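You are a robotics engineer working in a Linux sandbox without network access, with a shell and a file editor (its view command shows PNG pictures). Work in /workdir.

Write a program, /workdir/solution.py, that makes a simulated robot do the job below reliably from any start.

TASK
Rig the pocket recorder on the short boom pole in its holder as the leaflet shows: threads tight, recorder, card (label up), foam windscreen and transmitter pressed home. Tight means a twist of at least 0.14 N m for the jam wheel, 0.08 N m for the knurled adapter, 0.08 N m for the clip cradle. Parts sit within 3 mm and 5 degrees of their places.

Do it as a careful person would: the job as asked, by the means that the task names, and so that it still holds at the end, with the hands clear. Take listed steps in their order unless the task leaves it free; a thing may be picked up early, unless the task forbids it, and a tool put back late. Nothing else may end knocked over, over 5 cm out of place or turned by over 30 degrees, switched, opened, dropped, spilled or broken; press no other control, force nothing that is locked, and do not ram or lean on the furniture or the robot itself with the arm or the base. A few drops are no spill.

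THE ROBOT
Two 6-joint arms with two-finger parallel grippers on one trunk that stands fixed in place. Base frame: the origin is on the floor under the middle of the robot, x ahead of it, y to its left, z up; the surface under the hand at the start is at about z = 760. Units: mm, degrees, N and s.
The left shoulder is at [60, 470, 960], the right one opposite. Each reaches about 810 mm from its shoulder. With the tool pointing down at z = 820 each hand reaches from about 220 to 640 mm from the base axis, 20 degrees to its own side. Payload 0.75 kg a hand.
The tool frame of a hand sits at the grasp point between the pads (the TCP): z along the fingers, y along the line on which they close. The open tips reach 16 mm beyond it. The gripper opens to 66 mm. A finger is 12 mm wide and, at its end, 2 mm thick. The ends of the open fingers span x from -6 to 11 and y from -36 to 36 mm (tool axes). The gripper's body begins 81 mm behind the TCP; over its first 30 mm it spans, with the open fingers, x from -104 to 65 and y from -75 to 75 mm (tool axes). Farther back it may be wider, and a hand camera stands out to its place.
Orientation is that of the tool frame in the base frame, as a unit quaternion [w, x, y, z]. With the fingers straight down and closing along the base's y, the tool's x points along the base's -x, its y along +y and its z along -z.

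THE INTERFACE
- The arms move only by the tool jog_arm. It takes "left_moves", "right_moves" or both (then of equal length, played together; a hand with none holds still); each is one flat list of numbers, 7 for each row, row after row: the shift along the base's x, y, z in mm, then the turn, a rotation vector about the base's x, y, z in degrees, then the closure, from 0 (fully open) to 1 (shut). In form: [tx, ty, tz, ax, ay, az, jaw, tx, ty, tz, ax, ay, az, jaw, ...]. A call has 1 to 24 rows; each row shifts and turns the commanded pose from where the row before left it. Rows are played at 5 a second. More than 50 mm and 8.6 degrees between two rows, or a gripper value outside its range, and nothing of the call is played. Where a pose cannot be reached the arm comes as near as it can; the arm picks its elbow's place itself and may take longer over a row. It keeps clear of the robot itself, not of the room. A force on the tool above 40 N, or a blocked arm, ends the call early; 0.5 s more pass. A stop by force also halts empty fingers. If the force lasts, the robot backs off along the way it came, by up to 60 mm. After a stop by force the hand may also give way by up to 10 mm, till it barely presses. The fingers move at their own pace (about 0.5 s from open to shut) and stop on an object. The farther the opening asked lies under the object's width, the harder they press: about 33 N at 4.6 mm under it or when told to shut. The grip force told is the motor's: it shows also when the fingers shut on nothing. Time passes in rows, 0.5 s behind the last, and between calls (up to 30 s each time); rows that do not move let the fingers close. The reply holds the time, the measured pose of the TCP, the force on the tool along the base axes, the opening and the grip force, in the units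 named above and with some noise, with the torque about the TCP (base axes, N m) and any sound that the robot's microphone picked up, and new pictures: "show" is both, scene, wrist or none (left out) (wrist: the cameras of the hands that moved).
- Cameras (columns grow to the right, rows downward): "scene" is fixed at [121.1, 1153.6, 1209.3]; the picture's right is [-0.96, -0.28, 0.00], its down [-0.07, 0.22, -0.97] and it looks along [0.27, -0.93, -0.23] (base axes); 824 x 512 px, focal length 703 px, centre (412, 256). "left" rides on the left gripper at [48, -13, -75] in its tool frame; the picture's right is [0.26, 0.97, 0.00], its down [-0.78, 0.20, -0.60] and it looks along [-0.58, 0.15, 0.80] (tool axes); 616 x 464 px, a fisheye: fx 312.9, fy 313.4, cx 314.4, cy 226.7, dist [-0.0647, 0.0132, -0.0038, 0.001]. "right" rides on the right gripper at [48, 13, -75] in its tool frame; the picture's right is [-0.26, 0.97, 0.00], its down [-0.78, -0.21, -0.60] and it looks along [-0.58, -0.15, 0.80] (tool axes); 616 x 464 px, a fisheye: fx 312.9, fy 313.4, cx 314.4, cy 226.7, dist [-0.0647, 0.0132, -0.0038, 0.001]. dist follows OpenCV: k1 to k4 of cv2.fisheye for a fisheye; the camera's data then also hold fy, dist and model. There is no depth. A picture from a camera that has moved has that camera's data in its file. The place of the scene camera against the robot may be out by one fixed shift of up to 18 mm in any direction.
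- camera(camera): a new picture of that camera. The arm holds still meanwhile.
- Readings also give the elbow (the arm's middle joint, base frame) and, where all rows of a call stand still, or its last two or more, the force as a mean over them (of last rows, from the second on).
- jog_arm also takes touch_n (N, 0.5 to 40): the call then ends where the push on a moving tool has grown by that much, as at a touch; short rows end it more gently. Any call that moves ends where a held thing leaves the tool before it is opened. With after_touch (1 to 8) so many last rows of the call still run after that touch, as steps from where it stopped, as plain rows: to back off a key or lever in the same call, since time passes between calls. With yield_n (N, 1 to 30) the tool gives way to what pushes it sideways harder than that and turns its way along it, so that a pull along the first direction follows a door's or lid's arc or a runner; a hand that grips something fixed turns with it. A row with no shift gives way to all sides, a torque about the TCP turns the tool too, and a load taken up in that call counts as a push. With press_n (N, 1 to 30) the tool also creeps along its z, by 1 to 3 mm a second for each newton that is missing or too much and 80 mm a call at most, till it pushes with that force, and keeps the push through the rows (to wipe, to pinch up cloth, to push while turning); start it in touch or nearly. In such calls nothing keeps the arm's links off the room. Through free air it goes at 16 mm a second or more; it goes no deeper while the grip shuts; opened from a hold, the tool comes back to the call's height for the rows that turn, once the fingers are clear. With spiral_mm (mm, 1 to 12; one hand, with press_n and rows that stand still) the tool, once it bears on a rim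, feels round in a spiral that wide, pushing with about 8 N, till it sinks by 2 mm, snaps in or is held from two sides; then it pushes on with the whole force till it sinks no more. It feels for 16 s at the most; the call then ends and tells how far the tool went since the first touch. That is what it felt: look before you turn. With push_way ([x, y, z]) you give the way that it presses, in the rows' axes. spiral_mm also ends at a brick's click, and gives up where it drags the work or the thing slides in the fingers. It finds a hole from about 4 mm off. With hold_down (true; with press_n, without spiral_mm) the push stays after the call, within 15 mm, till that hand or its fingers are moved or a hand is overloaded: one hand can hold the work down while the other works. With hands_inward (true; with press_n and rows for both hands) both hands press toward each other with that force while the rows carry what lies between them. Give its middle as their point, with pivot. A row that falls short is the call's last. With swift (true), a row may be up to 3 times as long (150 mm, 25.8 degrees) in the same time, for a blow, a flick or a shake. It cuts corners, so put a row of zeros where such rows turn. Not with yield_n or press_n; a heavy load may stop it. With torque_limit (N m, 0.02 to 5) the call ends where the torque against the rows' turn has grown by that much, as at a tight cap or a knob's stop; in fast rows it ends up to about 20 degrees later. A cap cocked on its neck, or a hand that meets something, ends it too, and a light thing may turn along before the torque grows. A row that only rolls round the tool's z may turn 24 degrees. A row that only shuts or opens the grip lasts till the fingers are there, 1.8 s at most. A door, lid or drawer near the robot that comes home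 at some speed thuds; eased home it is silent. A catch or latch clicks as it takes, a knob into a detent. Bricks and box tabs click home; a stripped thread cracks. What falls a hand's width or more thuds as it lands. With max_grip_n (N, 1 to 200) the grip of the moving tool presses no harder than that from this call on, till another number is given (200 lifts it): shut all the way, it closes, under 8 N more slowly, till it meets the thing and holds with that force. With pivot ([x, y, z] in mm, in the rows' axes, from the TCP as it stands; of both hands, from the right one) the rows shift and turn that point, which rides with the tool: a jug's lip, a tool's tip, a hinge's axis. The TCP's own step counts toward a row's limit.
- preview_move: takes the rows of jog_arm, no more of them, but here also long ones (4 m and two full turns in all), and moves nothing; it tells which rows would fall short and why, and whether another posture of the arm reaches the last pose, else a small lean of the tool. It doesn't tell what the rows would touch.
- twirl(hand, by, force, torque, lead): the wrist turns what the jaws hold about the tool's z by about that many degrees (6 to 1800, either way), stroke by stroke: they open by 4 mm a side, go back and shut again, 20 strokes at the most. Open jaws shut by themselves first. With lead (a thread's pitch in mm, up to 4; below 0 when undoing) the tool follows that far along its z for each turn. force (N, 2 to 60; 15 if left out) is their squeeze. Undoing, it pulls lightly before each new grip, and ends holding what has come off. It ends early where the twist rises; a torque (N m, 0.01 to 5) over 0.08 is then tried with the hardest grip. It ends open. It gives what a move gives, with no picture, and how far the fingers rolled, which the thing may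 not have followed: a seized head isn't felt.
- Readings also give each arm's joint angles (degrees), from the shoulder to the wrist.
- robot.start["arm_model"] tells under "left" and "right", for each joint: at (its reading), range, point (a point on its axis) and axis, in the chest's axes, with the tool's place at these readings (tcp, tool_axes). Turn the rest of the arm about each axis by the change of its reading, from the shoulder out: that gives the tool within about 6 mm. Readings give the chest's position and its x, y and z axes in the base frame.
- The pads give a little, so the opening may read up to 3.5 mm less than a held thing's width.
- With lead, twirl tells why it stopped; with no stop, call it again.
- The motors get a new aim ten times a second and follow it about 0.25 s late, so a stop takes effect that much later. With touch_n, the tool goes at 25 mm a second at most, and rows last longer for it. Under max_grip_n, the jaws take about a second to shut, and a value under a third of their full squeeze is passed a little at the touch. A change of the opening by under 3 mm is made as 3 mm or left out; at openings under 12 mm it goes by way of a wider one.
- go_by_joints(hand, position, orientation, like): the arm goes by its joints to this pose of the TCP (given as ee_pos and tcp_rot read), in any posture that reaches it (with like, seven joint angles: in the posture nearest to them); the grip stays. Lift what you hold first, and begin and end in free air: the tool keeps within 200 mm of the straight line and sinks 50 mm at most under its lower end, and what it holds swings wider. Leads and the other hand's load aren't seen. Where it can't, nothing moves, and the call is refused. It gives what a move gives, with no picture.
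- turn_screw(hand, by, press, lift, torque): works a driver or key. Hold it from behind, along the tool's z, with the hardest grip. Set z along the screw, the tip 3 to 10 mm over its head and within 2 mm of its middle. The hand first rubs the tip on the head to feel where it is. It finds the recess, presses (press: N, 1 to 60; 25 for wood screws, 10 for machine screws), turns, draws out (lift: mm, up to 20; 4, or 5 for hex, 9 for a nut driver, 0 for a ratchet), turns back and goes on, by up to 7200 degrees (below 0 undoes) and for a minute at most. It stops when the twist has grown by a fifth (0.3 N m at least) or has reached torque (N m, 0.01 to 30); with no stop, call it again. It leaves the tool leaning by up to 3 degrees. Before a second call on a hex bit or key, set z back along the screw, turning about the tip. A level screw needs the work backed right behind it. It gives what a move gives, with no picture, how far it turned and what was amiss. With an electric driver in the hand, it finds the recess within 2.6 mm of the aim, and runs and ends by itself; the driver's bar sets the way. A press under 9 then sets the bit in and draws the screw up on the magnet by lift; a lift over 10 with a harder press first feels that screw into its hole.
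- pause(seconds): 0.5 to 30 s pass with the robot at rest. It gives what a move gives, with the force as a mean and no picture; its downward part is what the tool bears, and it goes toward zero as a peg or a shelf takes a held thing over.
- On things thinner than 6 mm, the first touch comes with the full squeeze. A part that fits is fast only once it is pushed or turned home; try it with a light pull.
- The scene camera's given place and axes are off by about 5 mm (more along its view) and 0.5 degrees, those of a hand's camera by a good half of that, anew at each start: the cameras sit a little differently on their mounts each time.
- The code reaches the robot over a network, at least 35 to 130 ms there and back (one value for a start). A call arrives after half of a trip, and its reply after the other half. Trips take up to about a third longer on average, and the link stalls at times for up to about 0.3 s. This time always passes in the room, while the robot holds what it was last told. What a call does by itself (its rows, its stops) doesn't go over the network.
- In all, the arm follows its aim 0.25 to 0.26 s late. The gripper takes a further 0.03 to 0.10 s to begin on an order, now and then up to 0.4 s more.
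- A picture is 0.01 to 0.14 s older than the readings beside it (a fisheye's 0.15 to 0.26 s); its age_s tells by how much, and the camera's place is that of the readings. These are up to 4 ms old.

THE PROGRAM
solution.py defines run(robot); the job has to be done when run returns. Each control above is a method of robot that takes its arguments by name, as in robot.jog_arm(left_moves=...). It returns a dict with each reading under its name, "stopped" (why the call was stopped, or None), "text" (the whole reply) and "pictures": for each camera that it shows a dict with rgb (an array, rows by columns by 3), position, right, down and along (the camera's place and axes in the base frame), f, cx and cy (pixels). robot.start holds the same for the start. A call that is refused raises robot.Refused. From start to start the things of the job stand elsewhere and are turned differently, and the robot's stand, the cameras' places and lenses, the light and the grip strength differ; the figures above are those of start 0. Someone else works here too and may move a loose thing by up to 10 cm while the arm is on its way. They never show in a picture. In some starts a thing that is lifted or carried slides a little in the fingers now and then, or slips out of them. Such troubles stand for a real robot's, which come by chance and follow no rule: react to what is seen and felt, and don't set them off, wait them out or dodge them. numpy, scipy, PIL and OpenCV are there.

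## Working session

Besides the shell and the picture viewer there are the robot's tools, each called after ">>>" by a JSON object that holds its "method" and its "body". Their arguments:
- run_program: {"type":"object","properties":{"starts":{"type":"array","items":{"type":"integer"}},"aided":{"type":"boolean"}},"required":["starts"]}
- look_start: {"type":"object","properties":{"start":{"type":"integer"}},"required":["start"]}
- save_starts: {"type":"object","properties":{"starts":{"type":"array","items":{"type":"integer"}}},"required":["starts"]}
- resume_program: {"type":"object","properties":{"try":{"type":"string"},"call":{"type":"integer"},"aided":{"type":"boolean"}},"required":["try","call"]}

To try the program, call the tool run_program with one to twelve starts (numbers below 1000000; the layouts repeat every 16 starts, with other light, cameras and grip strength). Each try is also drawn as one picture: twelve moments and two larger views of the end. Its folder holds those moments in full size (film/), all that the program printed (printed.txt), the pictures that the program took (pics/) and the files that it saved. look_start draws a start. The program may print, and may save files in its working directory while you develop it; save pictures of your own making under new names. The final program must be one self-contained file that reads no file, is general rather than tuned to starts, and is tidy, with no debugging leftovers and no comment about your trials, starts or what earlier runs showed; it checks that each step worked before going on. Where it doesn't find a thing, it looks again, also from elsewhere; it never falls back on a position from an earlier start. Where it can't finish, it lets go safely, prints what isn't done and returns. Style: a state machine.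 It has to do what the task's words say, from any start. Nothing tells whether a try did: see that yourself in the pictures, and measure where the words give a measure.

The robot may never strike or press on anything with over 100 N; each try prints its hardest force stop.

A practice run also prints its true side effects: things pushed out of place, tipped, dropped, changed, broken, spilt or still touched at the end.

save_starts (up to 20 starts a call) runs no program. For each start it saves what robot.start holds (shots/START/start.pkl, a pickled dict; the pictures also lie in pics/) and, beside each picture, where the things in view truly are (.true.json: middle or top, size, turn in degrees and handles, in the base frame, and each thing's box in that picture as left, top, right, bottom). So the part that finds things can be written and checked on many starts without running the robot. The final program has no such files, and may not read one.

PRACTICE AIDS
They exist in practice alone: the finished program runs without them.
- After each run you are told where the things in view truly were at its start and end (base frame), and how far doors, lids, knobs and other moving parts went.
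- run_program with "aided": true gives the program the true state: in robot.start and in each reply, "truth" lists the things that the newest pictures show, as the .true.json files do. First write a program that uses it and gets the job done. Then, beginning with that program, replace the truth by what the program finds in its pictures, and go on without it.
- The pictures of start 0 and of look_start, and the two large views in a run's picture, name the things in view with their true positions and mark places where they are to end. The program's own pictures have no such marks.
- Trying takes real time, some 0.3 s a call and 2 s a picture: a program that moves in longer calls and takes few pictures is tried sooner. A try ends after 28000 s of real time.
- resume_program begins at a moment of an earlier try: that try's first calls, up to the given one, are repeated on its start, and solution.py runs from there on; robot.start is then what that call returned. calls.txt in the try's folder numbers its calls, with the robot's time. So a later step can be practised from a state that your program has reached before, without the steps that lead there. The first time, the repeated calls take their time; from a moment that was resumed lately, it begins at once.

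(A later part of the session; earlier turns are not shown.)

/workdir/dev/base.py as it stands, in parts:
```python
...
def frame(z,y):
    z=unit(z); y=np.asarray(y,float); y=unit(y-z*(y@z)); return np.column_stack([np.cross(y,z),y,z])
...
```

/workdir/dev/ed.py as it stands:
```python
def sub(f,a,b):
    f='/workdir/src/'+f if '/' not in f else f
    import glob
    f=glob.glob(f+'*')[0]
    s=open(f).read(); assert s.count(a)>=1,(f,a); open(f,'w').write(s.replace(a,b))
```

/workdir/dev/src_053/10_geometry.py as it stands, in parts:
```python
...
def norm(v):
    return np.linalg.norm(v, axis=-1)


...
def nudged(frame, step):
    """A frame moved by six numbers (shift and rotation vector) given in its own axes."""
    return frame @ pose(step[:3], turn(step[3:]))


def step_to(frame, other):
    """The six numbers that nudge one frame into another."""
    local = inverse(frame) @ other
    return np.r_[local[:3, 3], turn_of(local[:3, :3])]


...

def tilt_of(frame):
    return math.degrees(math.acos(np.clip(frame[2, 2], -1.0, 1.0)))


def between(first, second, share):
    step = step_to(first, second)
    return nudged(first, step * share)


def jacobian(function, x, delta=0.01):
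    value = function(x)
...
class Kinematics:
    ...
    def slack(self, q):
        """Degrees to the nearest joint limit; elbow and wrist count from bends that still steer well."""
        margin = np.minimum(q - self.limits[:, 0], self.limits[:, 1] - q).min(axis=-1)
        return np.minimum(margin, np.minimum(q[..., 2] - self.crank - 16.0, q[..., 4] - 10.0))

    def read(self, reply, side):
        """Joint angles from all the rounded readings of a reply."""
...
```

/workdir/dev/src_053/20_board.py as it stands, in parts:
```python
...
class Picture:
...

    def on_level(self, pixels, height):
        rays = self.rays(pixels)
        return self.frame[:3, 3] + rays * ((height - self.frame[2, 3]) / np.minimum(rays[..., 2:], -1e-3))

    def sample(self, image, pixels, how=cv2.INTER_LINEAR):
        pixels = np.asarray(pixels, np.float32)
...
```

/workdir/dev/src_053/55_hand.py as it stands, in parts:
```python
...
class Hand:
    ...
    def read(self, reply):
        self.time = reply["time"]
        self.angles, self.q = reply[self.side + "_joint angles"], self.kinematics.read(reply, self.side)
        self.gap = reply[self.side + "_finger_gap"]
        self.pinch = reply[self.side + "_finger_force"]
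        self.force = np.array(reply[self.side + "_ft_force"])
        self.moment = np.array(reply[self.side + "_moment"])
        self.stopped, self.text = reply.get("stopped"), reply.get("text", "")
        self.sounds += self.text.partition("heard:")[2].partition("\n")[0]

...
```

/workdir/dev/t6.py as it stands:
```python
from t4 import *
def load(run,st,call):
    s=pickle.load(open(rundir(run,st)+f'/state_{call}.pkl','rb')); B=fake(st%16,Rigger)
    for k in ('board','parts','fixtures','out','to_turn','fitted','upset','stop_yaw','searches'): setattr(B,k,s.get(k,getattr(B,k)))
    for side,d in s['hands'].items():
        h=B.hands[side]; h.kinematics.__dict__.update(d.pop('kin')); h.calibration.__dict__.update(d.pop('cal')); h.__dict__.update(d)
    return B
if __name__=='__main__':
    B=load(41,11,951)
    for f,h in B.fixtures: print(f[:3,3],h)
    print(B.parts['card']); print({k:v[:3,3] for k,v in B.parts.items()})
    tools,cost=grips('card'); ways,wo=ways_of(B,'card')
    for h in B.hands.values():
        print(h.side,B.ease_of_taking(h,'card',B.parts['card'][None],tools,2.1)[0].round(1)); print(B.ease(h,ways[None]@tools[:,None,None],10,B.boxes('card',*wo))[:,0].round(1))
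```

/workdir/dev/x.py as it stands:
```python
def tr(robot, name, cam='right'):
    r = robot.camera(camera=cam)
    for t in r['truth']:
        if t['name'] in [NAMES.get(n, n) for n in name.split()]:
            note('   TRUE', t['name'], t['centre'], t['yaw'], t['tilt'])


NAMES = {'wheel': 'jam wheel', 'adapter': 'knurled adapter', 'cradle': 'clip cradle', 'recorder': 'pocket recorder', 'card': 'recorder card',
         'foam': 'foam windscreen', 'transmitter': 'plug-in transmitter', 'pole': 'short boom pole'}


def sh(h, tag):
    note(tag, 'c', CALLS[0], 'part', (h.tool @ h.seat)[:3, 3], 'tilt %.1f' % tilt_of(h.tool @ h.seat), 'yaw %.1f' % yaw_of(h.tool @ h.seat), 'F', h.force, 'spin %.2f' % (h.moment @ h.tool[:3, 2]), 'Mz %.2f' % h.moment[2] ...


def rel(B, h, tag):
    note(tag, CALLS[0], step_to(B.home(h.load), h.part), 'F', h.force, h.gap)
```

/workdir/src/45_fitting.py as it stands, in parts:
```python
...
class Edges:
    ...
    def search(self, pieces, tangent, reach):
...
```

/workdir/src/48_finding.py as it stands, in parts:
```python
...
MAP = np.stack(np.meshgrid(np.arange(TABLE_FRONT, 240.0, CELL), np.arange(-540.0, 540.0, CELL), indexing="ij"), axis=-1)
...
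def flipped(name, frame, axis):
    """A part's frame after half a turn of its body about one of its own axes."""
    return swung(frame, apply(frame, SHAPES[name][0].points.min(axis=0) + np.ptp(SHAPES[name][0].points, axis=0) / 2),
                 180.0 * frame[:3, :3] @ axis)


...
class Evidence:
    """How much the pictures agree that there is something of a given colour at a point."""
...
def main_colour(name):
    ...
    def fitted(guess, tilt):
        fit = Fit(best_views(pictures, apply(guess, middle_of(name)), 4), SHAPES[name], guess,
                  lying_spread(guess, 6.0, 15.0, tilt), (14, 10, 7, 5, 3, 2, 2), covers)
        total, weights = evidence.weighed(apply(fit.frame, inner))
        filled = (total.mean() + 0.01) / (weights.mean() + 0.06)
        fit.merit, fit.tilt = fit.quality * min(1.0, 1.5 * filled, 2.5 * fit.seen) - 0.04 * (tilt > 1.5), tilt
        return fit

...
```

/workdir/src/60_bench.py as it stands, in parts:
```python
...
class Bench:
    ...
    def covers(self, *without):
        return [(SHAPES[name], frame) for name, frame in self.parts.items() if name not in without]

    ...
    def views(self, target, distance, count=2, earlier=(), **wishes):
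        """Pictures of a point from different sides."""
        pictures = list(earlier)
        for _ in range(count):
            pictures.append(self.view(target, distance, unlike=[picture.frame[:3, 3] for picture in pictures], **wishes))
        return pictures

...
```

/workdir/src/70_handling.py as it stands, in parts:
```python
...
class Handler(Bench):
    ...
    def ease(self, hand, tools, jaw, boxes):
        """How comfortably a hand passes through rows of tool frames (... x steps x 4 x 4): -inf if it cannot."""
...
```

```bash
cd /workdir/src; cat 70_handling.py
```

```text
# ----------------------------------------------------------------------------------------------------------------------
# Taking parts, and setting them down where another grip is needed
# ----------------------------------------------------------------------------------------------------------------------
PAD, TIP = 4.0, 15.5
CAMERA_PLACE = (48.0, 0.0, -75.0)
# How far a part may shift and turn in the fingers before it has to be taken anew.
SLIDES = {"card": (np.inf, np.inf), "foam": (10.0, 20.0)}
# Where a fallen part can be pinched, along which of its axes, and how wide it is there.
PINCH_POINTS = {"wheel": [((0, 0, 7.5), 0, 47.0)], "adapter": [],
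                "cradle": [((0, -30, 27), 0, 58.4), ((0, 0, 9.7), 2, 19.5)],
                "recorder": [((0, 8, 15), 0, 52.0), ((0, 8, 15.1), 2, 30.2)],
                "card": [((0, 0, z), 0, 24.0) for z in (16, 9, 26)] + [((x, 0, 16), 2, 32.0) for x in (0, -6)],
                "foam": [((0, 0, 24), 0, 58.0), ((0, 0, 24), 1, 42.6)],
                "transmitter": [((0, 0, 31), 0, 20.0), ((0, 0, 31), 1, 16.2)]}
# A part gets from one side to another by way of standing on its end.
ON_END = {"cradle": [EY], "recorder": [EY], "foam": [EZ], "transmitter": [-EZ]}
# A card that lies flat is laid on the recorder with its end sticking out, to be taken by its faces.
SHELF = pose((3.0, 27.5, 31.5), np.column_stack([EY, EZ, EX]))


def pinches(point, turns, bite):
    """Tool frames with the pads at a point and the finger tips `bite` mm beyond it."""
    pad = np.stack(np.broadcast_arrays(PAD, 0.0, TIP - np.asarray(bite, float)), axis=-1)
    return pose(point - (turns @ pad[..., None])[..., 0], turns)


def ring_grips(turns, low, high):
    """Grips round an upright cylinder between two heights, with the finger tips just over the lower one."""
    upright, sideways = np.abs(turns[..., 2, 2]), np.abs(turns[..., 2, 0])
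    height = np.minimum(high - 2.0, low + 1.2 + 5.0 * upright + 5.0 * sideways)
    bite = np.maximum((height - low - 1.2 - 5.0 * sideways) / upright, 1.5)
    return pinches(np.multiply.outer(height, EZ), turns, bite)


def grips(name):
    """The ways to hold a part, as tool frames in the part's axes, and how much each is worse than the best."""
    def family(azimuths, leans):
        azimuth, lean, spin = corners(azimuths, leans, (0.0, 180.0)).T
        return tool_turns(azimuth, lean, spin), np.abs(lean)

    if name == "wheel":
        turns, lean = family(np.arange(0, 360, 15), np.arange(0, 50, 8))
        return ring_grips(turns, 0.0, WHEEL_HEIGHT), lean / 45.0
    if name == "adapter":
        turns, lean = map(np.concatenate, zip(family(np.arange(0, 360, 30), (0, 10, 20, 30, 40)),
                                              family((-90, 90), np.r_[44:60:3, 60:140:10])))
        return pinches(9.0 * EZ, turns, 6.0), np.maximum(lean / 60.0, (lean - 45.0) / 8.0)
    if name == "cradle":
        turns, lean = family((90, -90), np.arange(0, 62, 4))
        return pinches((0.0, -22.0, 27.0), turns, 5.0), lean / 45.0
    if name == "recorder":
        turns, lean = family((90, -90), np.arange(0, 50, 4))
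        return pinches((0.0, -3.0, 18.0), turns, 8.0), lean / 45.0
    if name == "card":
        turns, lean = family((0, 180), np.arange(0, 50, 4))
        return pinches(np.multiply.outer(29.0 + 3.0 * np.sin(np.radians(lean)), EZ), turns, 3.0), lean / 40.0
    turns, lean = family((-90, 90), np.arange(36, 140, 4))
    if name == "foam":
        return pinches((0.0, 0.0, 28.0), turns, 7.0), np.abs(lean - 75.0) / 60.0
    tools = pinches((0.0, 0.0, 36.0), turns, 3.0)
    plug_hidden = np.clip((10.0 - apply(tools, [CAMERA_PLACE])[:, 0, 2]) / 25.0, 0.0, None)
    return tools, np.abs(lean - 70.0) / 60.0 + plug_hidden


def turning_grips(name):
    """More ways to hold a part that has fallen, good only for laying it down anew: (tool frames, width) for each."""
    families = []
    for point, axis, width in PINCH_POINTS[name]:
        sense, angle, _ = corners((1, -1), np.arange(0, 360, 6), (0,)).T
        turns = np.roll(np.eye(3), axis - 1, axis=0) @ about(2, 90.0 - 90.0 * sense) @ about(1, angle)
        if name == "card":
            turns = turns[np.abs(turns[:, 1, 2]) > 0.7]
        families.append((pinches(point, turns, -2.0 - 4.0 * np.abs(turns[:, 1, 0]) if name == "card" else 4.0), width))
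    return families


def jaw_for(width):
    return min(OPEN, width + 16.0)


class Handler(Bench):
    def __init__(self, robot):
        super().__init__(robot)
        self.holds, self.slides = {}, dict.fromkeys(WIDTHS, 0)

    def ease(self, hand, tools, jaw, boxes):
        """How comfortably a hand passes through rows of tool frames (... x steps x 4 x 4): -inf if it cannot."""
        q = hand.calibration.joints(tools)
        slack = hand.kinematics.slack(q).min(axis=-1)
        good = (slack > 3.0) & (np.abs(np.diff(q, axis=-2)).max(axis=(-1, -2)) < 60.0)
        ease = np.full(slack.shape, -np.inf)
        if good.any():
            balls = hand_balls(jaw)
            balls[:, 3] += np.clip((TIP - balls[:, 2] - 10.0) / 12.0, 0.0, 6.0)
            room = room_for(tools[good], balls, boxes).min(axis=-1) - 1.5
            floor = room_for(tools[good], balls, FLOORS).min(axis=-1)
            elbow, wrist = q[good][..., 2].min(axis=-1) - hand.kinematics.crank, q[good][..., 4].min(axis=-1)
            ease[good] = np.where((room > 0.0) & (floor > 0.0), np.minimum(slack[good] / 12.0, 1.5) + np.minimum(room / 6.0, 1.0)
                                  + np.minimum(wrist / 40.0, 0.7) - np.maximum(0.0, 45.0 - elbow) / 15.0, -np.inf)
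        return ease

    def ease_of_taking(self, hand, name, frames, tools, width):
        """The same for taking a part from each of some places (or leaving it there) by each of some grips.
        The fingers come from above and close as level as the part lies; only the card's faces may be taken flat."""
        at = frames[:, None] @ tools
        askew = norm(frames[:, 2, :3] - nearest_up(name, frames))[:, None]
        usable = ((np.abs(at[..., 2, 1]) < 0.1 + askew) & (at[..., 2, 2] < -0.2)) | (width == WIDTHS["card"])
        at, ease = at[usable], np.full(usable.shape, -np.inf)
        steps = np.stack([at @ pose((0.0, 0.0, -50.0)), at, shifted(at, (0.0, 0.0, 35.0))], axis=1)
        boxes = self.boxes(name, "recorder" if name == "card" else name)
        ease[usable] = self.ease(hand, steps, jaw_for(width), boxes) - (1.0 + at[:, 2, 2])
        return ease

    def free_places(self, name, lying):
        """Frames in which a part that was `lying` so could be left, and how much each is worse than the best."""
        ups, places, costs = UPS[name][:1 + (name == "adapter")] * (name != "card"), [], []
        if name in self.upset and name not in ("wheel", "adapter"):
            ups = np.unique(ups + ON_END.get(name, []) + [nearest_up(name, lying)], axis=0)
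        for up in ups:
            frames = resting(name, up, self.random.uniform(-1.0, 1.0, (1200, 2)) * BOARD_HALF,
                             self.random.uniform(-180.0, 180.0, 1200))
            points = apply(frames, inner_points(name))
            room = np.minimum(clearance(points, 0.0, self.boxes(name)),
                              20.0 + (BOARD_HALF - np.abs(points[..., :2])).min(axis=(1, 2)))
            best = np.argsort(-np.minimum(room, 30.0), kind="stable")[:200]
            places += list(frames[best[room[best] > min(24.0, room.max() - 8.0)]])
            costs += [1.0 * (norm(up - np.array(UPS[name])).min() > 0.1)] * (len(places) - len(costs))
        if name == "card":
            shelves = [swung(SHELF, apply(SHELF, middle_of(name)), yaw * EZ) for yaw in (0.0, 8.0, -8.0)]
            places += list(self.parts["recorder"] @ np.array(shelves + [flipped(name, shelf, EZ) for shelf in shelves]))
            costs += [0.0, 0.5, 0.5] * 2
        return np.array(places), np.array(costs)

    def plan(self, name, ways, without=()):
        """How to get a part along one of several ways (frames x steps): (hand, grip, width, way, None) if one grip
        will do, else (hand, grip, width, None, place) for the first of the places where it has to be set down.
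        None if no grip reaches the part."""
        (tools, cost), width, here = grips(name), WIDTHS[name], self.parts[name][None]
        boxes, at_goal, best = self.boxes(name, *without), {}, (-np.inf, None)
        for hand in self.hands.values():
            ease = self.ease(hand, ways[None] @ tools[:, None, None], width + 8.0, boxes) - cost[:, None]
            total, at_goal[hand] = ease + self.ease_of_taking(hand, name, here, tools, width).T, ease.max(axis=1)
            grip, way = np.unravel_index(total.argmax(), total.shape)
            if total[grip, way] > best[0]:
                best = (total[grip, way], (hand, tools[grip], width, ways[way], None))
        if best[0] > 3.5 or (name == "card" and best[1]):
            return best[1]
        places, costs = self.free_places(name, here[0])
        families = [(tools, width)] + turning_grips(name) * (name in self.upset)
        tables = [(hand, *family, self.ease_of_taking(hand, name, np.concatenate([here, places]), *family))
                  for family in families for hand in self.hands.values()]
        worth = np.max([(ease[1:] + at_goal[hand]).max(axis=1) for hand, _, _, ease in tables[:2]], axis=0)
        for _ in range(4):
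            for hand, tools, width, ease in tables:
                leaving = (worth - costs - 1.8)[:, None] + 0.25 * (ease[1:] - 3.0)
                total = leaving.max(axis=0) + 0.25 * (ease - 3.0)
                worth, grip = np.maximum(worth, total[1:].max(axis=1)), total[0].argmax()
                if total[0, grip] > best[0]:
                    best = (total[0, grip], (hand, tools[grip], width, None, places[leaving[:, grip].argmax()]))
        return best[1]

    def move_neighbour(self, name):
        """Set aside a loose part that lies close to this one. False if there is none that can be taken."""
        points = apply(self.parts[name], outer_points(name))
        gaps = {other: clearance(points, 0.0, boxes_at(frame, BOUNDS[other])) for other, frame in self.parts.items()
                if other in WIDTHS and other not in (name, "card") and frame[2, 3] < STUD_SHOULDER - 10.0}
        for other in sorted((other for other in gaps if gaps[other] < 25.0), key=gaps.get):
            self.find(other)
            (places, costs), (tools, _), best = self.free_places(other, self.parts[other]), grips(other), (-np.inf,)
            for hand in self.hands.values():
                ease = self.ease_of_taking(hand, other, np.concatenate([[self.parts[other]], places]), tools, WIDTHS[other])
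                total = ease[0] + ease[1:] - costs[:, None]
                place, grip = np.unravel_index(total.argmax(), total.shape)
                best = max(best, (total.max(), hand, tools[grip], places[place]), key=lambda option: option[0])
            if np.isfinite(best[0]):
                note('aside', other, best[0], best[3][:3, 3])
                self.lift(best[1], other, best[2], WIDTHS[other])
                self.set_down(best[1], best[3])
                return True
        return False

    def shove(self, name):
        """Push a part toward more room with the tips of the shut fingers."""
        points, ways = apply(self.parts[name], outer_points(name)), about(2, np.arange(0.0, 360.0, 15.0))[:, :, 0]
        moved = points + np.array([0.0, 15.0, 30.0, 45.0])[:, None, None] * ways[:, None, None]
        room = np.minimum(clearance(moved, 0.0, self.boxes(name) + boxes_at(self.parts["holder"], OVERHANG)),
                          (BOARD_HALF - np.abs(moved[..., :2])).min(axis=(2, 3)))
        worth = np.minimum(room[:, -1] - room[:, 0], 40.0) / 10.0 + np.minimum(room.min(axis=1) - room[:, 0] + 1.0, 0.0)
        starts = points.mean(axis=0) + (((points - points.mean(axis=0)) @ ways.T).min(axis=0) - 12.0)[:, None] * ways
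        starts[:, 2] = points[:, 2].min() + np.clip(0.3 * np.ptp(points[:, 2]), 0.5, 8.0)
        turns = tool_turns(*corners(np.arange(0, 360, 30), np.arange(0, 71, 10), np.arange(0, 360, 90)).T)
        tools, best = pinches(starts[:, None], turns, 0.0), (-np.inf, None, None, None)
        ends = np.array([shifted(frames, 57.0 * way) for frames, way in zip(tools, ways)])
        for hand in self.hands.values():
            score = (self.ease(hand, np.stack([tools @ pose((0.0, 0.0, -45.0)), tools], axis=2), 0.0, self.boxes())
                     + self.ease(hand, np.stack([tools, ends], axis=2), 0.0, self.boxes(name))) / 2.0
            score += worth[:, None] + self.random.normal(0.0, 0.3, (len(ways), 1))
            index = np.unravel_index(score.argmax(), score.shape)
            best = max(best, (score[index], hand, tools[index], ways[index[0]]), key=lambda option: option[0])
        _, hand, start, way = best
        if hand is None:
            raise Trouble("no grip reaches the " + name)
        tip = np.array([PAD, 0.0, TIP])
        note('shove', name, hand.side, way, start[:3, 2], best[0])
        self.travel(hand, hand.calibration.joints(start @ pose((0.0, 0.0, -45.0))), 0.0)
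        hand.look()
        hand.slide(start @ pose((0.0, 0.0, -4.0)), 6.0)
        hand.settle(start, tip, EZ, across=2.0, along=0.7)
        for length in np.linspace(12.0, 57.0, 6):
            hand.slide(shifted(start, length * way), 3.0, free=False)
            note('   shoved', hand.miss(shifted(start, length * way), tip))
            if hand.stopped or hand.miss(shifted(start, length * way), tip)[:3] @ way > 7.0:
                break
        self.parts[name] = shifted(self.parts[name], (length - 12.0) * way)
        self.upset.add(name)
        hand.slide(shifted(hand.tool, -5.0 * way), 4.0, free=False)
        self.withdraw(hand)
        hand.grip(OPEN)

    def inspect(self, hand, carried=False):
        """Look how the load sits in the fingers; a large change is believed only if it fits clearly better.
        A load that has been `carried` may have slid far."""
        def fit_from(seat, shift, angle, reaches):
            return Fit([picture], pieces, picture.tool @ seat,
                       loose_in_world(seat, (shift, 0.5, shift), (angle / 3.5, angle, angle / 3.5), pad), reaches, covers)

        def support(seat):
            edges = Edges(picture, pieces, picture.tool @ seat, 8)
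            return edges.strength.sum() / (edges.count + 30.0) if edges.count else 0.0

        def slid(seat, since):
            change = seat @ inverse(since)
            return norm(apply(change, pad) - pad), norm(turn_of(change[:3, :3]))

        def merit(fit):
            return fit.quality - np.dot(slid(inverse(picture.tool) @ fit.frame, before), (0.002, 0.0015))

        def better(fit, seats, margin):
            other = max((fit_from(seat, 3.0, 6.0, (14, 9, 6, 4, 3, 2, 2)) for seat in seats), key=merit)
            note('   tight/wide', round(fit.quality, 2), round(other.quality, 2), round(other.seen, 2), step_to(fit.frame, other.frame))
            return other if merit(other) > merit(fit) + margin and other.seen > 0.5 * fit.seen else fit

        picture, name, before, pad = hand.look(), hand.load, hand.seat, np.array([PAD, 0.0, 10.0])
        squash = max(0.0, 1.0 - (hand.gap + 1.4) / hand.width) * before[1, :3] ** 2
        pieces = held_pieces(name, squash, unit(apply(inverse(before), hand.calibration.mount[:3, 3]) - middle_of(name)))
        covers = self.covers("holder", "stud", "wheel", "adapter") if name in ("card", "transmitter") else ()
        fit = fit_from(before, 1.0, 2.2, (5, 3, 2, 2))
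        fit = better(fit, [shifted(before, shift) for shift in 4.0 * np.array([0 * EX, EX, -EX, EZ, -EZ])], 0.07)
        if carried and fit.quality < 0.55:
            angles = np.arange(-24, 25, 12) if name == "foam" else np.arange(-60, 61, 12)
            seats = [shifted(swung(before, pad, angle * EY), (x, 0.0, z))
                     for x, z, angle in corners(np.arange(-12, 13, 4), np.arange(-8, 17, 4), angles)]
            fit = better(fit, sorted(seats, key=support)[-12:], 0.09 + 0.04 * self.slides[name])
        note('inspect', name, step_to(before, inverse(picture.tool) @ fit.frame), round(fit.quality, 2), round(fit.seen, 2), hand.gap, off_truth(self, name, fit.frame))
        if fit.quality > 0.25:
            hand.seat = inverse(picture.tool) @ fit.frame
        if carried and np.any(np.array(slid(hand.seat, hand.meant_seat)) > SLIDES.get(name, (6.0, 12.0))):
            self.slides[name] += 1
            raise Slid("the %s has slid in the fingers" % name)
        return picture

    def take(self, hand, name, grip, width):
        """Close the fingers on a part where a last picture shows it."""
        self.travel(hand, hand.calibration.joints(self.parts[name] @ grip @ pose((0.0, 0.0, -50.0))), OPEN)
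        if not self.refit(name, [hand.look()]):
            raise Trouble("the %s is no longer where it was" % name)
        goal, pad = self.parts[name] @ grip, np.array([PAD, 0.0, TIP - 5.0])
        near = goal @ pose((0.0, 0.0, -22.0))
        hand.slide(near, jaw=jaw_for(width))
        hand.settle(near, pad, goal[:3, 1], across=3.0, along=1.2)
        hand.slide(goal, 5.0)
        hand.settle(goal, pad, EZ, across=1.6, along=1.0)
        note('take', name, hand.miss(goal, pad), hand.force)
        if norm(hand.miss(goal, pad)[:3]) > 5.0:
            raise Trouble("the fingers did not get round the " + name)
        by_edges = name == "card" and width > WIDTHS[name]
        for _ in range(2 * by_edges):
            hand.plunge(shifted(goal, -4.5 * EZ), pad, -EZ, force=0.5)
        hand.grip(0.0, 6.0 if by_edges else 15.0 if name == "foam" else 200.0)
        if not hand.holds(name, width):
            raise Trouble("the fingers missed the " + name)
        hand.load, hand.width, hand.taken_from = name, width, self.parts.pop(name)
        hand.seat = inverse(hand.tool) @ hand.taken_from
        hand.seat[1, 3] = inverse(grip)[1, 3]
        hand.meant_seat = hand.seat if by_edges else inverse(grip)

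    def lift(self, hand, name, grip, width):
        self.take(hand, name, grip, width)
        hand.slide(shifted(hand.tool, 35.0 * EZ), 7.0)
        self.inspect(hand, carried=True)

    def release(self, hand):
        name = hand.load
        hand.relax()
        self.parts[name], hand.load = squared_up(name, hand.part), None
        hand.grip(min(OPEN, hand.width + 12.0))
        self.withdraw(hand)

    def withdraw(self, hand, back=45.0):
        """Draw the open fingers back along themselves, or as near to that as the wrist allows."""
        tool = hand.tool
        paths = [hand.line(shifted(tool, length * unit(rise * EZ - tool[:3, 2])))
                 for length in (back, 0.6 * back) for rise in (0.0, 0.6, 2.0)]
        slacks = np.array([hand.kinematics.slack(path).min() for path in paths])
        hand.follow(paths[np.argmax(np.minimum(slacks, 0.0))])

    def set_down(self, hand, place):
        def over(height):
            return shifted(place, height * EZ) @ inverse(hand.seat)

        self.travel(hand, hand.calibration.joints(over(25.0)))
        self.inspect(hand)
        hand.slide(over(7.0), 5.0)
        hand.settle(over(5.0), np.array([PAD, 0.0, TIP]), across=0.8, tries=3)
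        hand.slide(over(-0.8), 3.0, free=False)
        self.release(hand)

    def fetch(self, name, ways, without=()):
        """Get a part into a hand that can take it along one of the ways. Gives that hand and way."""
        for hand in self.hands.values():
            if hand.load == name and name in self.holds:
                ease = self.ease(hand, ways @ inverse(hand.seat), WIDTHS[name] + 8.0, self.boxes(name, *without))
                return hand, ways[ease.argmax()]
        self.free_hands()
        self.holds.pop(name, None)
        for _ in range(8):
            self.find(name)
            plan = self.plan(name, ways, without)
            if plan is None:
                if not self.move_neighbour(name):
                    self.shove(name)
                continue
            hand, grip, width, way, place = plan
            note('plan', name, hand.side, 'grip', grip[:3, 2], grip[:3, 0], width, 'relay' if way is None else 'direct', None if place is None else (place[:3, 3], place[2, :3]))
            self.lift(hand, name, grip, width)
            if way is not None:
                self.holds[name] = hand, grip
                return hand, way
            self.set_down(hand, place)
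        raise Trouble("found no good grip on the " + name)

    def put_away(self, hand):
        """Set the load down close by, as near to its resting attitude as the hand can bring it, or where it was."""
        def lowest(frames):
            return apply(frames, solid_points(name))[..., 2].min(axis=1)

        name, best = hand.load, (-np.inf, None)
        free, costs = self.free_places(name, hand.taken_from)
        for angle in (0.0, 12.0, -12.0, 25.0, -25.0, 40.0, -40.0)[:1 if name == "card" else None]:
            places = free @ swung(np.eye(4), middle_of(name), angle * hand.seat[1, :3])
            places[:, 2, 3] += lowest(free) - lowest(places)
            ease = self.ease_of_taking(hand, name, places, inverse(hand.seat)[None], hand.width)[:, 0]
            score = ease - costs - 0.004 * norm(places[:, :3, 3] - hand.part[:3, 3]) - abs(angle) / 8.0
            best = max(best, (score.max(), places[score.argmax()]), key=lambda option: option[0])
        self.set_down(hand, shifted(hand.taken_from, 4.0 * EZ) if best[1] is None else best[1])

    def free_hands(self):
        for hand in self.hands.values():
            if hand.load:
                self.put_away(hand)

    def let_go(self, keep):
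        """After trouble: set down what is held, unless it is to be kept, and bring the open hand into free air."""
        for side in list(self.out):
            hand = self.hands[side]
            try:
                if hand.load and hand.holds(hand.load, hand.width):
                    if keep:
                        continue
                    self.put_away(hand)
            except Trouble as trouble:
                print("while setting down: %s" % trouble)
            if hand.load:
                self.parts[hand.load], hand.load = resting(hand.load, UPS[hand.load][0], hand.part[:2, 3], 0.0), None
            try:
                hand.relax()
                hand.grip(min(OPEN, hand.gap + 12.0))
                self.withdraw(hand)
                hand.grip(OPEN)
            except Trouble as trouble:
                print("while letting go: %s" % trouble)

    def clear_hands(self):
        for side in list(self.out):
            try:
                self.park(self.hands[side])
            except Trouble:
                self.withdraw(self.hands[side], 60.0)
```

```bash
cd /workdir/dev; cat build.py; grep -n "time\|between\|on_level\|tilt_of" rec.py x.py lib.py t4.py t6.py | cut -c1-200; awk 'length>125{print FILENAME": "FNR": "$0}' ../solution.py
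```

```text
import glob,sys,base64,zlib
parts=[open(f).read() for f in sorted(glob.glob('/workdir/src/*.py'))]
for f in sys.argv[1:]:
    if ':' in f:
        run,call=f.split(':'); d=glob.glob(f'/workdir/runs/{run}*')[0]
        parts.append('RESUMED_AT=%s\nSTATE=%r'%(call,base64.b64encode(zlib.compress(open(f'{d}/state_{call}.pkl','rb').read())).decode()))
    else: parts.append(open(f).read())
open('/workdir/solution.py','w').write('\n\n\n'.join(p.strip('\n') for p in parts)+'\n')
rec.py:1:import pickle, time, traceback
rec.py:19:                    call=CALLS[0], time=self.time, truth=self.robot.last.get('truth')))
rec.py:37:            t = [l for l in r['text'].split('\n') if not (l.startswith(('time', 'left_', 'right_', 'chest', 'stops so')) or 'joints allow' in l)]
rec.py:49:            return 'TRUTH %s tilt %d/%d' % (apply(frame, middle_of(name)) + TRUE_BOARD(ROBOT[0]) - t['centre'], tilt_of(frame), t['tilt'])
rec.py:85:    checkpoint(B, state + ' t=%d' % max(h.time for h in B.hands.values()))
x.py:13:    note(tag, 'c', CALLS[0], 'part', (h.tool @ h.seat)[:3, 3], 'tilt %.1f' % tilt_of(h.tool @ h.seat), 'yaw %.1f' % yaw_of(h.tool @ h.seat), 'F', h.force, 'spin %.2f' % (h.moment @ h.tool[:3, 
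lib.py:1:import glob,pickle,json,os,sys,time
t4.py:16:    ways,without=ways_of(B,name); out=[]; t=time.time()
t4.py:23:    return ' '.join(out)+' (%.0fs)'%(time.time()-t)
../solution.py: 651:     "card": [Piece([(x, y, z) for x, z in ((-12, 0), (8, 0), (12, 4), (12, 32), (-12, 32)) for y in (-1.05, 1.05)], "yellow")],
../solution.py: 1071:     middles = np.c_[place + random.normal(0.0, 0.12 * size, (6000, 2)), level + random.uniform(-5.0, 15.0 + 0.5 * size, 6000)]
../solution.py: 1117:             fits += [fitted(flipped(name, fit.frame, axis), fit.tilt) for axis in (np.eye(3) if fallen else [fit.frame[2, :3]])]
../solution.py: 1698:         fit = search(name, pictures, self.covers(), Evidence(pictures, main_colour(name), alike), norm(MAP - spot[:2]) < 80.0,
../solution.py: 1711:                 pictures = self.views(spot, 210.0 if name == "recorder" else 175.0, 2 + (name in self.upset), without=(name,))
../solution.py: 1859:             ease[good] = np.where((room > 0.0) & (floor > 0.0), np.minimum(slack[good] / 12.0, 1.5) + np.minimum(room / 6.0, 1.0)
```

```bash
cd /workdir/src; cat 30_calibration.py 50_room.py; grep -n '#' 40_shapes.py 45_fitting.py 48_finding.py | grep -v -- '-----' | cut -c1-200; grep -n '"""' 40_shapes.py 45_fitting.py 48_finding.py | cut -c1-220
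```

```text
# ----------------------------------------------------------------------------------------------------------------------
# Calibration: from joint readings to the true places of tool and camera
# ----------------------------------------------------------------------------------------------------------------------
def nominal_mount(side):
    mirror = 1.0 if side == "right" else -1.0
    along = unit([-0.58, -0.153 * mirror, 0.80])
    right = unit([-0.255 * mirror, 0.967, 0.0])
    right = unit(right - along * (right @ along))
    return pose((48.4, 12.7 * mirror, -75.0), np.column_stack([right, np.cross(along, right), along]))


def small_steps(first, second):
    """Shift and small turn from one frame to another in the outer axes, for arrays of frames."""
    change = second[..., :3, :3] @ np.swapaxes(first[..., :3, :3], -1, -2)
    skew = np.stack([change[..., 2, 1] - change[..., 1, 2], change[..., 0, 2] - change[..., 2, 0],
                     change[..., 1, 0] - change[..., 0, 1]], axis=-1)
    return np.concatenate([second[..., :3, 3] - first[..., :3, 3], np.degrees(skew / 2)], axis=-1)


def gravity_levers(q):
    """How far upper arm, forearm and hand reach out level, as shares of their lengths."""
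    upper, fore, roll, pitch = np.radians([q[..., 1] + 11.0, q[..., 1] + q[..., 2], q[..., 3], q[..., 4]])
    hand = np.sin(fore) * np.cos(roll) * np.cos(pitch) + np.cos(fore) * np.sin(pitch)
    return np.sin(upper), np.sin(fore), hand


class Calibration:
    """Terms: place of the board (3), joint offsets (6), sag under gravity (3), seat of the camera on the tool (6)."""
    SPREAD = np.array([30.0, 30.0, 10.0] + [2.0] * 6 + [0.3] * 3 + [4.0] * 3 + [0.5] * 3)
    SCATTER = np.array([0.4] * 3 + [0.08] * 3)

    def __init__(self, kinematics, side, board):
        self.kinematics, self.nominal = kinematics, nominal_mount(side)
        self.expected = np.r_[board, np.zeros(15)]
        self.terms = self.expected.copy()
        self.sightings, self.seats = [], []
        self.mount = self.nominal
        self.latest = None

    def bend(self, q, terms):
        upper, fore, hand = gravity_levers(q)
        none = np.zeros_like(upper)
        return terms[3:9] + np.stack([none, terms[9] * (upper + 0.6 * fore), terms[10] * fore, none,
                                      terms[11] * hand, none], axis=-1)

    def modelled(self, q, terms):
        return pose(-terms[:3]) @ self.kinematics.forward(q + self.bend(q, terms))

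    def remainder(self, q):
        """What the model missed in the latest picture, fading with the change of posture."""
        if self.latest is None:
            return np.eye(4)
        then, place, step = self.latest
        step = step * math.exp(-(norm(q - then) / 25.0) ** 2)
        return pose(place + step[:3], turn(step[3:])) @ pose(-place)

    def tool(self, q):
        return self.remainder(q) @ self.modelled(q, self.terms)

    def joints(self, frames):
        """The readings at which the tool truly has these frames (without the remainder)."""
        q = self.kinematics.backward(shifted(frames, self.terms[:3]))
        return q - self.bend(q, self.terms)

    def add_sighting(self, q, camera, information):
        spread = np.linalg.inv(information + 1e-3 * np.eye(6))
        self.sightings.append((q, camera, np.linalg.cholesky(np.linalg.inv(spread + np.diag(self.SCATTER ** 2))).T))
        self.refit()
        modelled = self.modelled(q, self.terms) @ self.mount
        missed = small_steps(modelled, camera)
        share = np.diag(self.SCATTER ** 2) @ np.linalg.inv(spread + np.diag(self.SCATTER ** 2))
        self.latest = q, modelled[:3, 3], share @ missed

    def add_seat(self, mount, information):
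        spread = np.linalg.inv(information + 1e-3 * np.eye(6)) + np.diag((self.SCATTER * [1, 1, 1, 3, 3, 3]) ** 2)
        self.seats.append((mount, np.linalg.cholesky(np.linalg.inv(spread)).T))
        self.refit()

    def seated(self, terms):
        return pose(self.nominal[:3, 3] + terms[12:15], turn(terms[15:]) @ self.nominal[:3, :3])

    def misfits(self, terms):
        mount = self.seated(terms)
        rows = [white @ small_steps(seen, mount) for seen, white in self.seats]
        if self.sightings:
            q, seen, white = (np.array(column) for column in zip(*self.sightings))
            rows += list((white @ small_steps(seen, self.modelled(q, terms) @ mount)[..., None])[..., 0])
        return np.array(rows)

    def refit(self):
        for _ in range(3):
            error, slope = jacobian(self.misfits, self.terms)
            weight = 1.0 / (1.0 + (norm(error) / 6.0) ** 2) if len(self.sightings) > 3 else np.ones(len(error))
            weighted = (slope * weight[:, None, None]).reshape(-1, len(self.terms))
            prior = 1.0 / self.SPREAD ** 2
            self.terms = self.terms - np.linalg.solve(
                weighted.T @ slope.reshape(weighted.shape) + np.diag(prior),
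                weighted.T @ error.ravel() + prior * (self.terms - self.expected))
        self.mount = self.seated(self.terms)
# ----------------------------------------------------------------------------------------------------------------------
# What the arms must keep clear of
# ----------------------------------------------------------------------------------------------------------------------
BOUNDS = {"wheel": [((-24, 24), (-10, 10), (0, 9.5)), ((-10, 10), (-24, 24), (0, 9.5)), ((-19, 19), (-19, 19), (0, 9.5))],
          "adapter": [((-9, 9), (-9, 9), (0, 24))],
          "cradle": [((-29.5, 29.5), (-50, -16), (16, 39)), ((-26, 26), (-16, 15), (0, 20)),
                     ((-20, 20), (15, 46), (16, 20))],
          "recorder": [((-26, 26), (-55, 55), (0, 31)), ((-21, 21), (55, 82), (3, 27))],
          "card": [((-12, 12), (-1, 1), (0, 32))],
          "foam": [((-29, 29), (-21, 21), (0, 48))],
          "transmitter": [((-10, 10), (-8, 8), (14, 54)), ((-2, 2), (-2, 2), (0, 14))],
          "holder": [((-55, 55), (-54, 310), (0, 6.6)), ((-17, 17), (-14, 120), (0, 59)), ((-22, 22), (120, 376), (0, 62))],
          "stud": [((-8.5, 8.5), (-8.5, 8.5), (50, STUD_SHOULDER)), ((-5, 5), (-5, 5), (50, STUD_TOP))]}
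# Where the holder and what it carries leave little room for a hand.
OVERHANG = [((-5, 5), (-40, 376), (0, 150))]


def boxes_at(frame, spans):
    """Boxes as (frame of the middle, half sizes)."""
    return [(frame @ pose(np.mean(span, axis=1)), np.ptp(span, axis=1) / 2.0) for span in spans]


def fur_box(near_side):
    """The fur windscreen behind the board begins no nearer than a part that has rolled toward it."""
    return boxes_at(np.eye(4), [((near_side, 900), (-170, 55), (0, 100))])


def surroundings(board):
    """The things behind and beside the board, the leaning leaflet, and the robot's own stand."""
    return (boxes_at(np.eye(4), [((240, 900), (-2000, 2000), (0, 108)), ((115, 900), (-2000, -480), (0, 108)),
                                 ((135, 900), (500, 2000), (0, 30))])
            + boxes_at(pose((158, 0, TABLE_LEVEL), about(1, 25)), [((0, 400), (50, 580), (0, 305))])
            + boxes_at(pose(-board), [((-300, 190), (-700, 700), (0, 850)), ((-60, 170), (-580, -360), (0, 900)),
                                      ((-60, 170), (360, 580), (0, 900))]))


FLOORS = boxes_at(np.eye(4), [((-2000, 2000), (-2000, 2000), (-200, TABLE_LEVEL)),
                              np.c_[np.r_[-BOARD_HALF - 3.0, -200.0], np.r_[BOARD_HALF + 3.0, 0.0]]])


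def hand_balls(gap):
    """Balls (x, y, z, radius) in the tool frame that enclose fingers, body and cameras."""
    half = gap / 2
    fingers = [(0.3, half + 1, 14.5, 1.2), (7.7, half + 1, 14.5, 1.2), (-1, half + 3, 7, 2.7), (8, half + 3, 7, 2.7),
               (-2, half + 5, -1, 4.2), (8, half + 5, -1, 4.2), (-5, half + 8, -14, 6.5), (9, half + 8, -14, 6.5),
               (-10, half + 13, -32, 10), (10, half + 13, -32, 10), (-16, half + 17, -56, 13), (17, half + 16, -52, 13),
               (0, 58, -98, 22), (0, 25, -98, 24), (48, 12, -86, 19)]
    body = [(45, 0, -112, 24), (-82, 0, -104, 25), (-85, 0, -130, 30), (-45, 0, -115, 30), (0, 0, -140, 42),
            (0, 0, -200, 45)]
    return np.array(fingers + [(x, -y, z, r) for x, y, z, r in fingers] + body)


def load_balls(name, seat):
    """Small balls along the edges of a held part, in the tool frame."""
    points = np.vstack([corners(*((low, (low + high) / 2, high) for low, high in span)) for span in BOUNDS[name]])
    return np.c_[apply(seat, points), np.zeros(len(points))]


def clearance(points, radii, boxes):
    """Least gap between sets of balls (... x n x 3) and boxes."""
    columns = np.ascontiguousarray(points.reshape(-1, 3).T, np.float32)
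    least = np.full(columns.shape[1], 1e3, np.float32)
    for frame, half in boxes:
        back = inverse(frame).astype(np.float32)
        beyond = np.abs(back[:3, :3] @ columns + back[:3, 3:]) - half[:, None].astype(np.float32)
        gap = np.sqrt((np.maximum(beyond, 0.0) ** 2).sum(axis=0)) + np.minimum(beyond.max(axis=0), 0.0)
        least = np.minimum(least, gap)
    return (least.reshape(points.shape[:-1]) - radii).min(axis=-1)


def room_for(frames, balls, boxes):
    return clearance(apply(frames, balls[:, :3]), balls[:, 3], boxes)
40_shapes.py:2:# Shapes of the parts, as convex pieces and flat marks
40_shapes.py:83:    # Origin on the board, below the stud.
40_shapes.py:92:    # Origin in the middle of the lower face.
40_shapes.py:95:    # Origin in the mouth of the bore, z toward the screw.
40_shapes.py:99:    # Origin in the mouth of the threaded boss, y toward the nose.
40_shapes.py:106:    # Origin in the middle of the underside, y toward the microphones.
40_shapes.py:116:    # Origin in the middle of the leading edge, which goes in along -z; the label faces +y.
40_shapes.py:118:    # Origin in the middle of the mouth, which goes on along -z.
40_shapes.py:121:    # Origin at the tip of the plug, which goes in along -z.
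45_fitting.py:2:# Fitting shapes to pictures
48_finding.py:2:# Finding the parts that lie about
48_finding.py:8:# What else may point up after a fall.
48_finding.py:12:# The least merit of a fit from close by that is taken for the real thing.
40_shapes.py:9:    """Points on a box with rounded edges."""
40_shapes.py:24:    """Points of a body of revolution about z, from (radius, height) pairs."""
40_shapes.py:29:    """A convex solid, or with `facing` a flat mark that shows from one side. `tint` names its colour, if it has one."""
40_shapes.py:40:        """The corners of the outline as seen from a point, counter-clockwise."""
40_shapes.py:50:        """Which points lie within or behind this solid, grown by a margin."""
40_shapes.py:134:    """Seen from the hand, foam is squashed, flat faces glare and the adapter's far rim gives no edge end-on."""
45_fitting.py:9:    """How well colours (scaled so that the board has its usual green) match a tint, from 0 to 1."""
45_fitting.py:35:    """Points along a closed polygon, so many radians apart as seen from a point, and the directions there."""
45_fitting.py:46:    """Mask of the pixels that solid pieces cover."""
45_fitting.py:59:    """The visible outline of a shape in one picture, and the edges that the picture shows near it."""
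45_fitting.py:122:        """Pixels that each point moves outward for a shift (mm) or turn (degrees) in the shape's own axes."""
45_fitting.py:130:    """A shape's pose from one or more pictures. `spread` is the 6 x 6 covariance of the guess in the shape's axes."""
45_fitting.py:156:        """For choosing between fits that show different amounts of their outline."""
45_fitting.py:161:    """Covariance from spreads along and about a shape's axes."""
45_fitting.py:166:    """The same from spreads along and about the outer axes, with turns about a given centre."""
48_finding.py:21:    """Whether white print, or the sharp near rim of the foam's mouth, shows on the expected side."""
48_finding.py:38:    """How much the place of the transmitter's plug differs from what lies to both sides of it."""
48_finding.py:46:    """A part's frame after half a turn of its body about one of its own axes."""
48_finding.py:52:    """The ends of the transmitter are told apart by the plug, those of a lying card by its clipped corner, those of
48_finding.py:53:    the adapter by screw and bore, and the faces of the recorder by its keys."""
48_finding.py:79:    """Frames of a part that lies with one of its directions up and its middle over given places."""
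48_finding.py:92:    """Of the directions that can point up when a part is at rest, the one that most nearly does."""
48_finding.py:99:    """A fitted frame put right: a standing card is in its stand, the wheel's faces are alike, and a round part that
48_finding.py:100:    lies on its side has its y up."""
48_finding.py:112:    """Points spread through the pieces that have a part's main colour."""
48_finding.py:121:    """Points just inside the surface of those pieces, far from each other."""
48_finding.py:131:    """How much the pictures agree that there is something of a given colour at a point."""
48_finding.py:173:    """The pictures that show a point largest."""
48_finding.py:183:    """The places where the map shows blobs like that of some points, best first; those on the board count more."""
48_finding.py:197:    """The frames in which a part at rest near a place would best fill what shows of its colour."""
48_finding.py:212:    """The same for a part in any attitude: many random frames climb to their best fill."""
48_finding.py:240:    """The best fit of a part to the blobs of its colour in a region of the map, on a level over the board.
48_finding.py:241:    A part that has `fallen` may lie on any side, and may lean on something."""
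48_finding.py:273:    """The holder lies along the board: match its footprint, then fit the stud."""
48_finding.py:284:    """Boxes round the wooden blocks that stand on the board."""
```

```bash
cd /workdir/dev; sed -n 1,22p rec.py; grep -n "random.normal(0.0, 0.12 \* size" -B2 -A2 ../src/48_finding.py; grep -n "for axis in (np.eye(3) if fallen" -B3 -A2 ../src/48_finding.py; grep -n '"card": \[Piece' ../src/40_shapes.py; grep -ln "between(\|on_level" *.py
```

```text
import pickle, time, traceback
LOG = []
_out = open('notes.txt', 'w')
np.set_printoptions(linewidth=200, suppress=True, precision=1)


def note(*a):
    print(*a, file=_out, flush=True)


_look = Hand.look


def _logged_look(self, cells=0):
    guess = self.tool @ self.calibration.mount
    p = _look(self, cells)
    LOG.append(dict(side=self.side, rgb=p.rgb, lens=dict(f=p.focal[0], fy=p.focal[1], cx=p.centre[0], cy=p.centre[1], dist=p.dist),
                    frame=p.frame, tool=p.tool, located=p.located, gap=self.gap, gain=self.gain, q=self.q, load=self.load, seat=self.seat,
                    call=CALLS[0], time=self.time, truth=self.robot.last.get('truth')))
    note('look', len(LOG) - 1, 'call', CALLS[0], self.side, p.located, small_steps(guess, p.frame))
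    return p

219-    size = np.ptp(points, axis=0).max()
220-    turns = Rotation.from_quat(random.normal(size=(6000, 4))).as_matrix()
221:    middles = np.c_[place + random.normal(0.0, 0.12 * size, (6000, 2)), level + random.uniform(-5.0, 15.0 + 0.5 * size, 6000)]
222-    best = np.argsort(-scored(middles, turns))[:48]
223-    middles, turns = middles[best], turns[best]
264-        if not sure():
265-            shifts = 0.1 * np.ptp(inner, axis=0).max() * np.vstack([0 * EX, fit.frame[:3, :3].T, -fit.frame[:3, :3].T])
266-            fits += [fitted(shifted(fit.frame, shift), 12.0 if fallen else 1.5) for shift in shifts]
267:            fits += [fitted(flipped(name, fit.frame, axis), fit.tilt) for axis in (np.eye(3) if fallen else [fit.frame[2, :3]])]
268-    return max((fit for fit in fits if apply(fit.frame, middle_of(name))[0] > TABLE_FRONT),
269-               key=lambda fit: fit.merit, default=None)
117:    "card": [Piece([(x, y, z) for x, z in ((-12, 0), (8, 0), (12, 4), (12, 32), (-12, 32)) for y in (-1.05, 1.05)], "yellow")],
```

```bash
cd /workdir/dev; cp -r ../src src_055; cat > e.py <<'E'
from ed import sub
sub('10','''def tilt_of(frame):
    return math.degrees(math.acos(np.clip(frame[2, 2], -1.0, 1.0)))


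def between(first, second, share):
    step = step_to(first, second)
    return nudged(first, step * share)


''','')
sub('20','''    def on_level(self, pixels, height):
        rays = self.rays(pixels)
        return self.frame[:3, 3] + rays * ((height - self.frame[2, 3]) / np.minimum(rays[..., 2:], -1e-3))

''','')
sub('55','''        self.time = reply["time"]
''','')
sub('48','''    middles = np.c_[place + random.normal(0.0, 0.12 * size, (6000, 2)), level + random.uniform(-5.0, 15.0 + 0.5 * size, 6000)]
''','''    middles = np.c_[place + random.normal(0.0, 0.12 * size, (6000, 2)),
                    level + random.uniform(-5.0, 15.0 + 0.5 * size, 6000)]
''')
sub('48','''            fits += [fitted(flipped(name, fit.frame, axis), fit.tilt) for axis in (np.eye(3) if fallen else [fit.frame[2, :3]])]
''','''            axes = np.eye(3) if fallen else [fit.frame[2, :3]]
            fits += [fitted(flipped(name, fit.frame, axis), fit.tilt) for axis in axes]
''')
sub('40','''for y in (-1.05, 1.05)], "yellow")],''','''for y in (-1.05, 1.05)],
                   "yellow")],''')
sub('60','''        fit = search(name, pictures, self.covers(), Evidence(pictures, main_colour(name), alike), norm(MAP - spot[:2]) < 80.0,
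                     True, spot[2])
''','''        evidence = Evidence(pictures, main_colour(name), alike)
        fit = search(name, pictures, self.covers(), evidence, norm(MAP - spot[:2]) < 80.0, True, spot[2])
''')
sub('60','''                pictures = self.views(spot, 210.0 if name == "recorder" else 175.0, 2 + (name in self.upset), without=(name,))
''','''                distance = 210.0 if name == "recorder" else 175.0
                pictures = self.views(spot, distance, 2 + (name in self.upset), without=(name,))
''')
sub('70','''            ease[good] = np.where((room > 0.0) & (floor > 0.0), np.minimum(slack[good] / 12.0, 1.5) + np.minimum(room / 6.0, 1.0)
                                  + np.minimum(wrist / 40.0, 0.7) - np.maximum(0.0, 45.0 - elbow) / 15.0, -np.inf)
''','''            comfort = (np.minimum(slack[good] / 12.0, 1.5) + np.minimum(room / 6.0, 1.0) + np.minimum(wrist / 40.0, 0.7)
                       - np.maximum(0.0, 45.0 - elbow) / 15.0)
            ease[good] = np.where((room > 0.0) & (floor > 0.0), comfort, -np.inf)
''')
s=open('rec.py').read()
s=s.replace("time=self.time,","time=self.robot.last.get('time', 0),").replace("max(h.time for h in B.hands.values())","ROBOT[0].last.get('time', 0)")
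s=s.replace("def note(*a):","""def tilt_of(frame):
    return math.degrees(math.acos(np.clip(frame[2, 2], -1.0, 1.0)))


def note(*a):""",1)
open('rec.py','w').write(s)
E
python e.py; sed -n 26,130p rec.py; cat x.py; python final.py; grep -n "\.rays(" ../src/*.py | head -3
```

```text
Hand.look = _logged_look
CALLS = [0]


class Counted:
    def __init__(self, robot):
        self.robot, self.start, self.Refused = robot, robot.start, robot.Refused

    def __getattr__(self, name):
        def call(**k):
            CALLS[0] += 1
            r = getattr(self.robot, name)(**k)
            self.__dict__['last'] = r
            t = [l for l in r['text'].split('\n') if not (l.startswith(('time', 'left_', 'right_', 'chest', 'stops so')) or 'joints allow' in l)]
            if name != 'camera' and (t or r.get('stopped')):
                note('   call', CALLS[0], name, r.get('stopped'), t)
            return r
        return call


def off_truth(B, name, frame):
    """fitted middle minus true centre, fitted and true tilt"""
    for t in LOG[-1].get('truth') or []:
        if t['name'] == NAMES[name]:
            pts = apply(frame, solid_points(name))
            return 'TRUTH %s tilt %d/%d' % (apply(frame, middle_of(name)) + TRUE_BOARD(ROBOT[0]) - t['centre'], tilt_of(frame), t['tilt'])
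    return ''


def dump():
    for e in LOG:
        if not isinstance(e['rgb'], bytes):
            e['rgb'] = cv2.imencode('.png', e['rgb'])[1].tobytes()
    pickle.dump(LOG, open('log.pkl', 'wb'))
    pickle.dump(READS, open('reads.pkl', 'wb'))


_run = run


def experiment(robot):
    ROBOT.append(robot)
    if 'STATE' in globals():
        B = restore(robot, STATE)
        B.__class__ = Rigger
        print('stuck', work(B, B.extra['state']))
        for side in list(B.out): B.park(B.hands[side])
    else:
        _run(robot)


ROBOT, TW = [], []


def enter_state(B, state):
    B.extra = dict(state=state)
    if CALLS[0] and 'truth' in ROBOT[0].start:
        r = ROBOT[0].camera(camera=list(B.out)[0])
        for t in r.get('truth', []):
            if t['name'] in [NAMES[k] for k in NAMES if k in PREVIOUS[0] or (k == 'adapter' and 'tighten the cradle' == PREVIOUS[0]) or (k == 'cradle' and 'press' in PREVIOUS[0])]: note('   TRUE', t['name'], t['centre'], t['yaw'], t['tilt'])
    PREVIOUS[0] = state
    checkpoint(B, state + ' t=%d' % ROBOT[0].last.get('time', 0))


PREVIOUS = ['']


def run(robot):
    try:
        experiment(Counted(robot))
    except Exception:
        note(traceback.format_exc())
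        print(traceback.format_exc()[-600:])
    dump()


def state_of(B):
    return dict(fur_side=B.fur_side, board=B.board, parts=B.parts, fixtures=B.fixtures, out=B.out, to_turn=B.to_turn, fitted=B.fitted, pressed=B.pressed, snapped=B.snapped, pops=B.pops, jostled=B.jostled, upset=B.upset, searches=B.searches, slides=B.slides, stop_yaw=B.stop_yaw, holds={k: (h.side, g) for k, (h, g) in B.holds.items()}, extra=getattr(B, 'extra', {}),
                hands={s: {k: v for k, v in h.__dict__.items() if k not in ('robot', 'reply', 'calibration', 'kinematics')}
                       | dict(cal={k: v for k, v in h.calibration.__dict__.items() if k != 'kinematics'}, kin=h.kinematics.__dict__)
                       for s, h in B.hands.items()})


def checkpoint(B, tag=''):
    pickle.dump(state_of(B), open('state_%d.pkl' % CALLS[0], 'wb'))
    note('CHECKPOINT', CALLS[0], tag)


def restore(robot, text):
    import base64, zlib
    s = pickle.loads(zlib.decompress(base64.b64decode(text)))
    B = Bench.__new__(Bench)
    B.board, B.parts, B.fixtures, B.out, B.extra = s['board'], s['parts'], s['fixtures'], s['out'], s['extra']
    B.random, B.hands, B.pictures = np.random.default_rng(1), {}, []
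    for side, d in s['hands'].items():
        h = B.hands[side] = Hand.__new__(Hand)
        h.kinematics = Kinematics.__new__(Kinematics)
        h.kinematics.__dict__.update(d.pop('kin'))
        h.calibration = Calibration.__new__(Calibration)
        h.calibration.__dict__.update(d.pop('cal'), kinematics=h.kinematics)
        h.__dict__.update(d, robot=robot)
    CALLS[0] = RESUMED_AT
    B.to_turn = s.get('to_turn', {'wheel': 1380.0})
def tr(robot, name, cam='right'):
    r = robot.camera(camera=cam)
    for t in r['truth']:
        if t['name'] in [NAMES.get(n, n) for n in name.split()]:
            note('   TRUE', t['name'], t['centre'], t['yaw'], t['tilt'])


NAMES = {'wheel': 'jam wheel', 'adapter': 'knurled adapter', 'cradle': 'clip cradle', 'recorder': 'pocket recorder', 'card': 'recorder card',
         'foam': 'foam windscreen', 'transmitter': 'plug-in transmitter', 'pole': 'short boom pole'}


def sh(h, tag):
    note(tag, 'c', CALLS[0], 'part', (h.tool @ h.seat)[:3, 3], 'tilt %.1f' % tilt_of(h.tool @ h.seat), 'yaw %.1f' % yaw_of(h.tool @ h.seat), 'F', h.force, 'spin %.2f' % (h.moment @ h.tool[:3, 2]), 'Mz %.2f' % h.moment[2], 'gap', h.gap)


def rel(B, h, tag):
    note(tag, CALLS[0], step_to(B.home(h.load), h.part), 'F', h.force, h.gap)
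undefined set()
2742 lines; longest 125 ; over 125: 0
```

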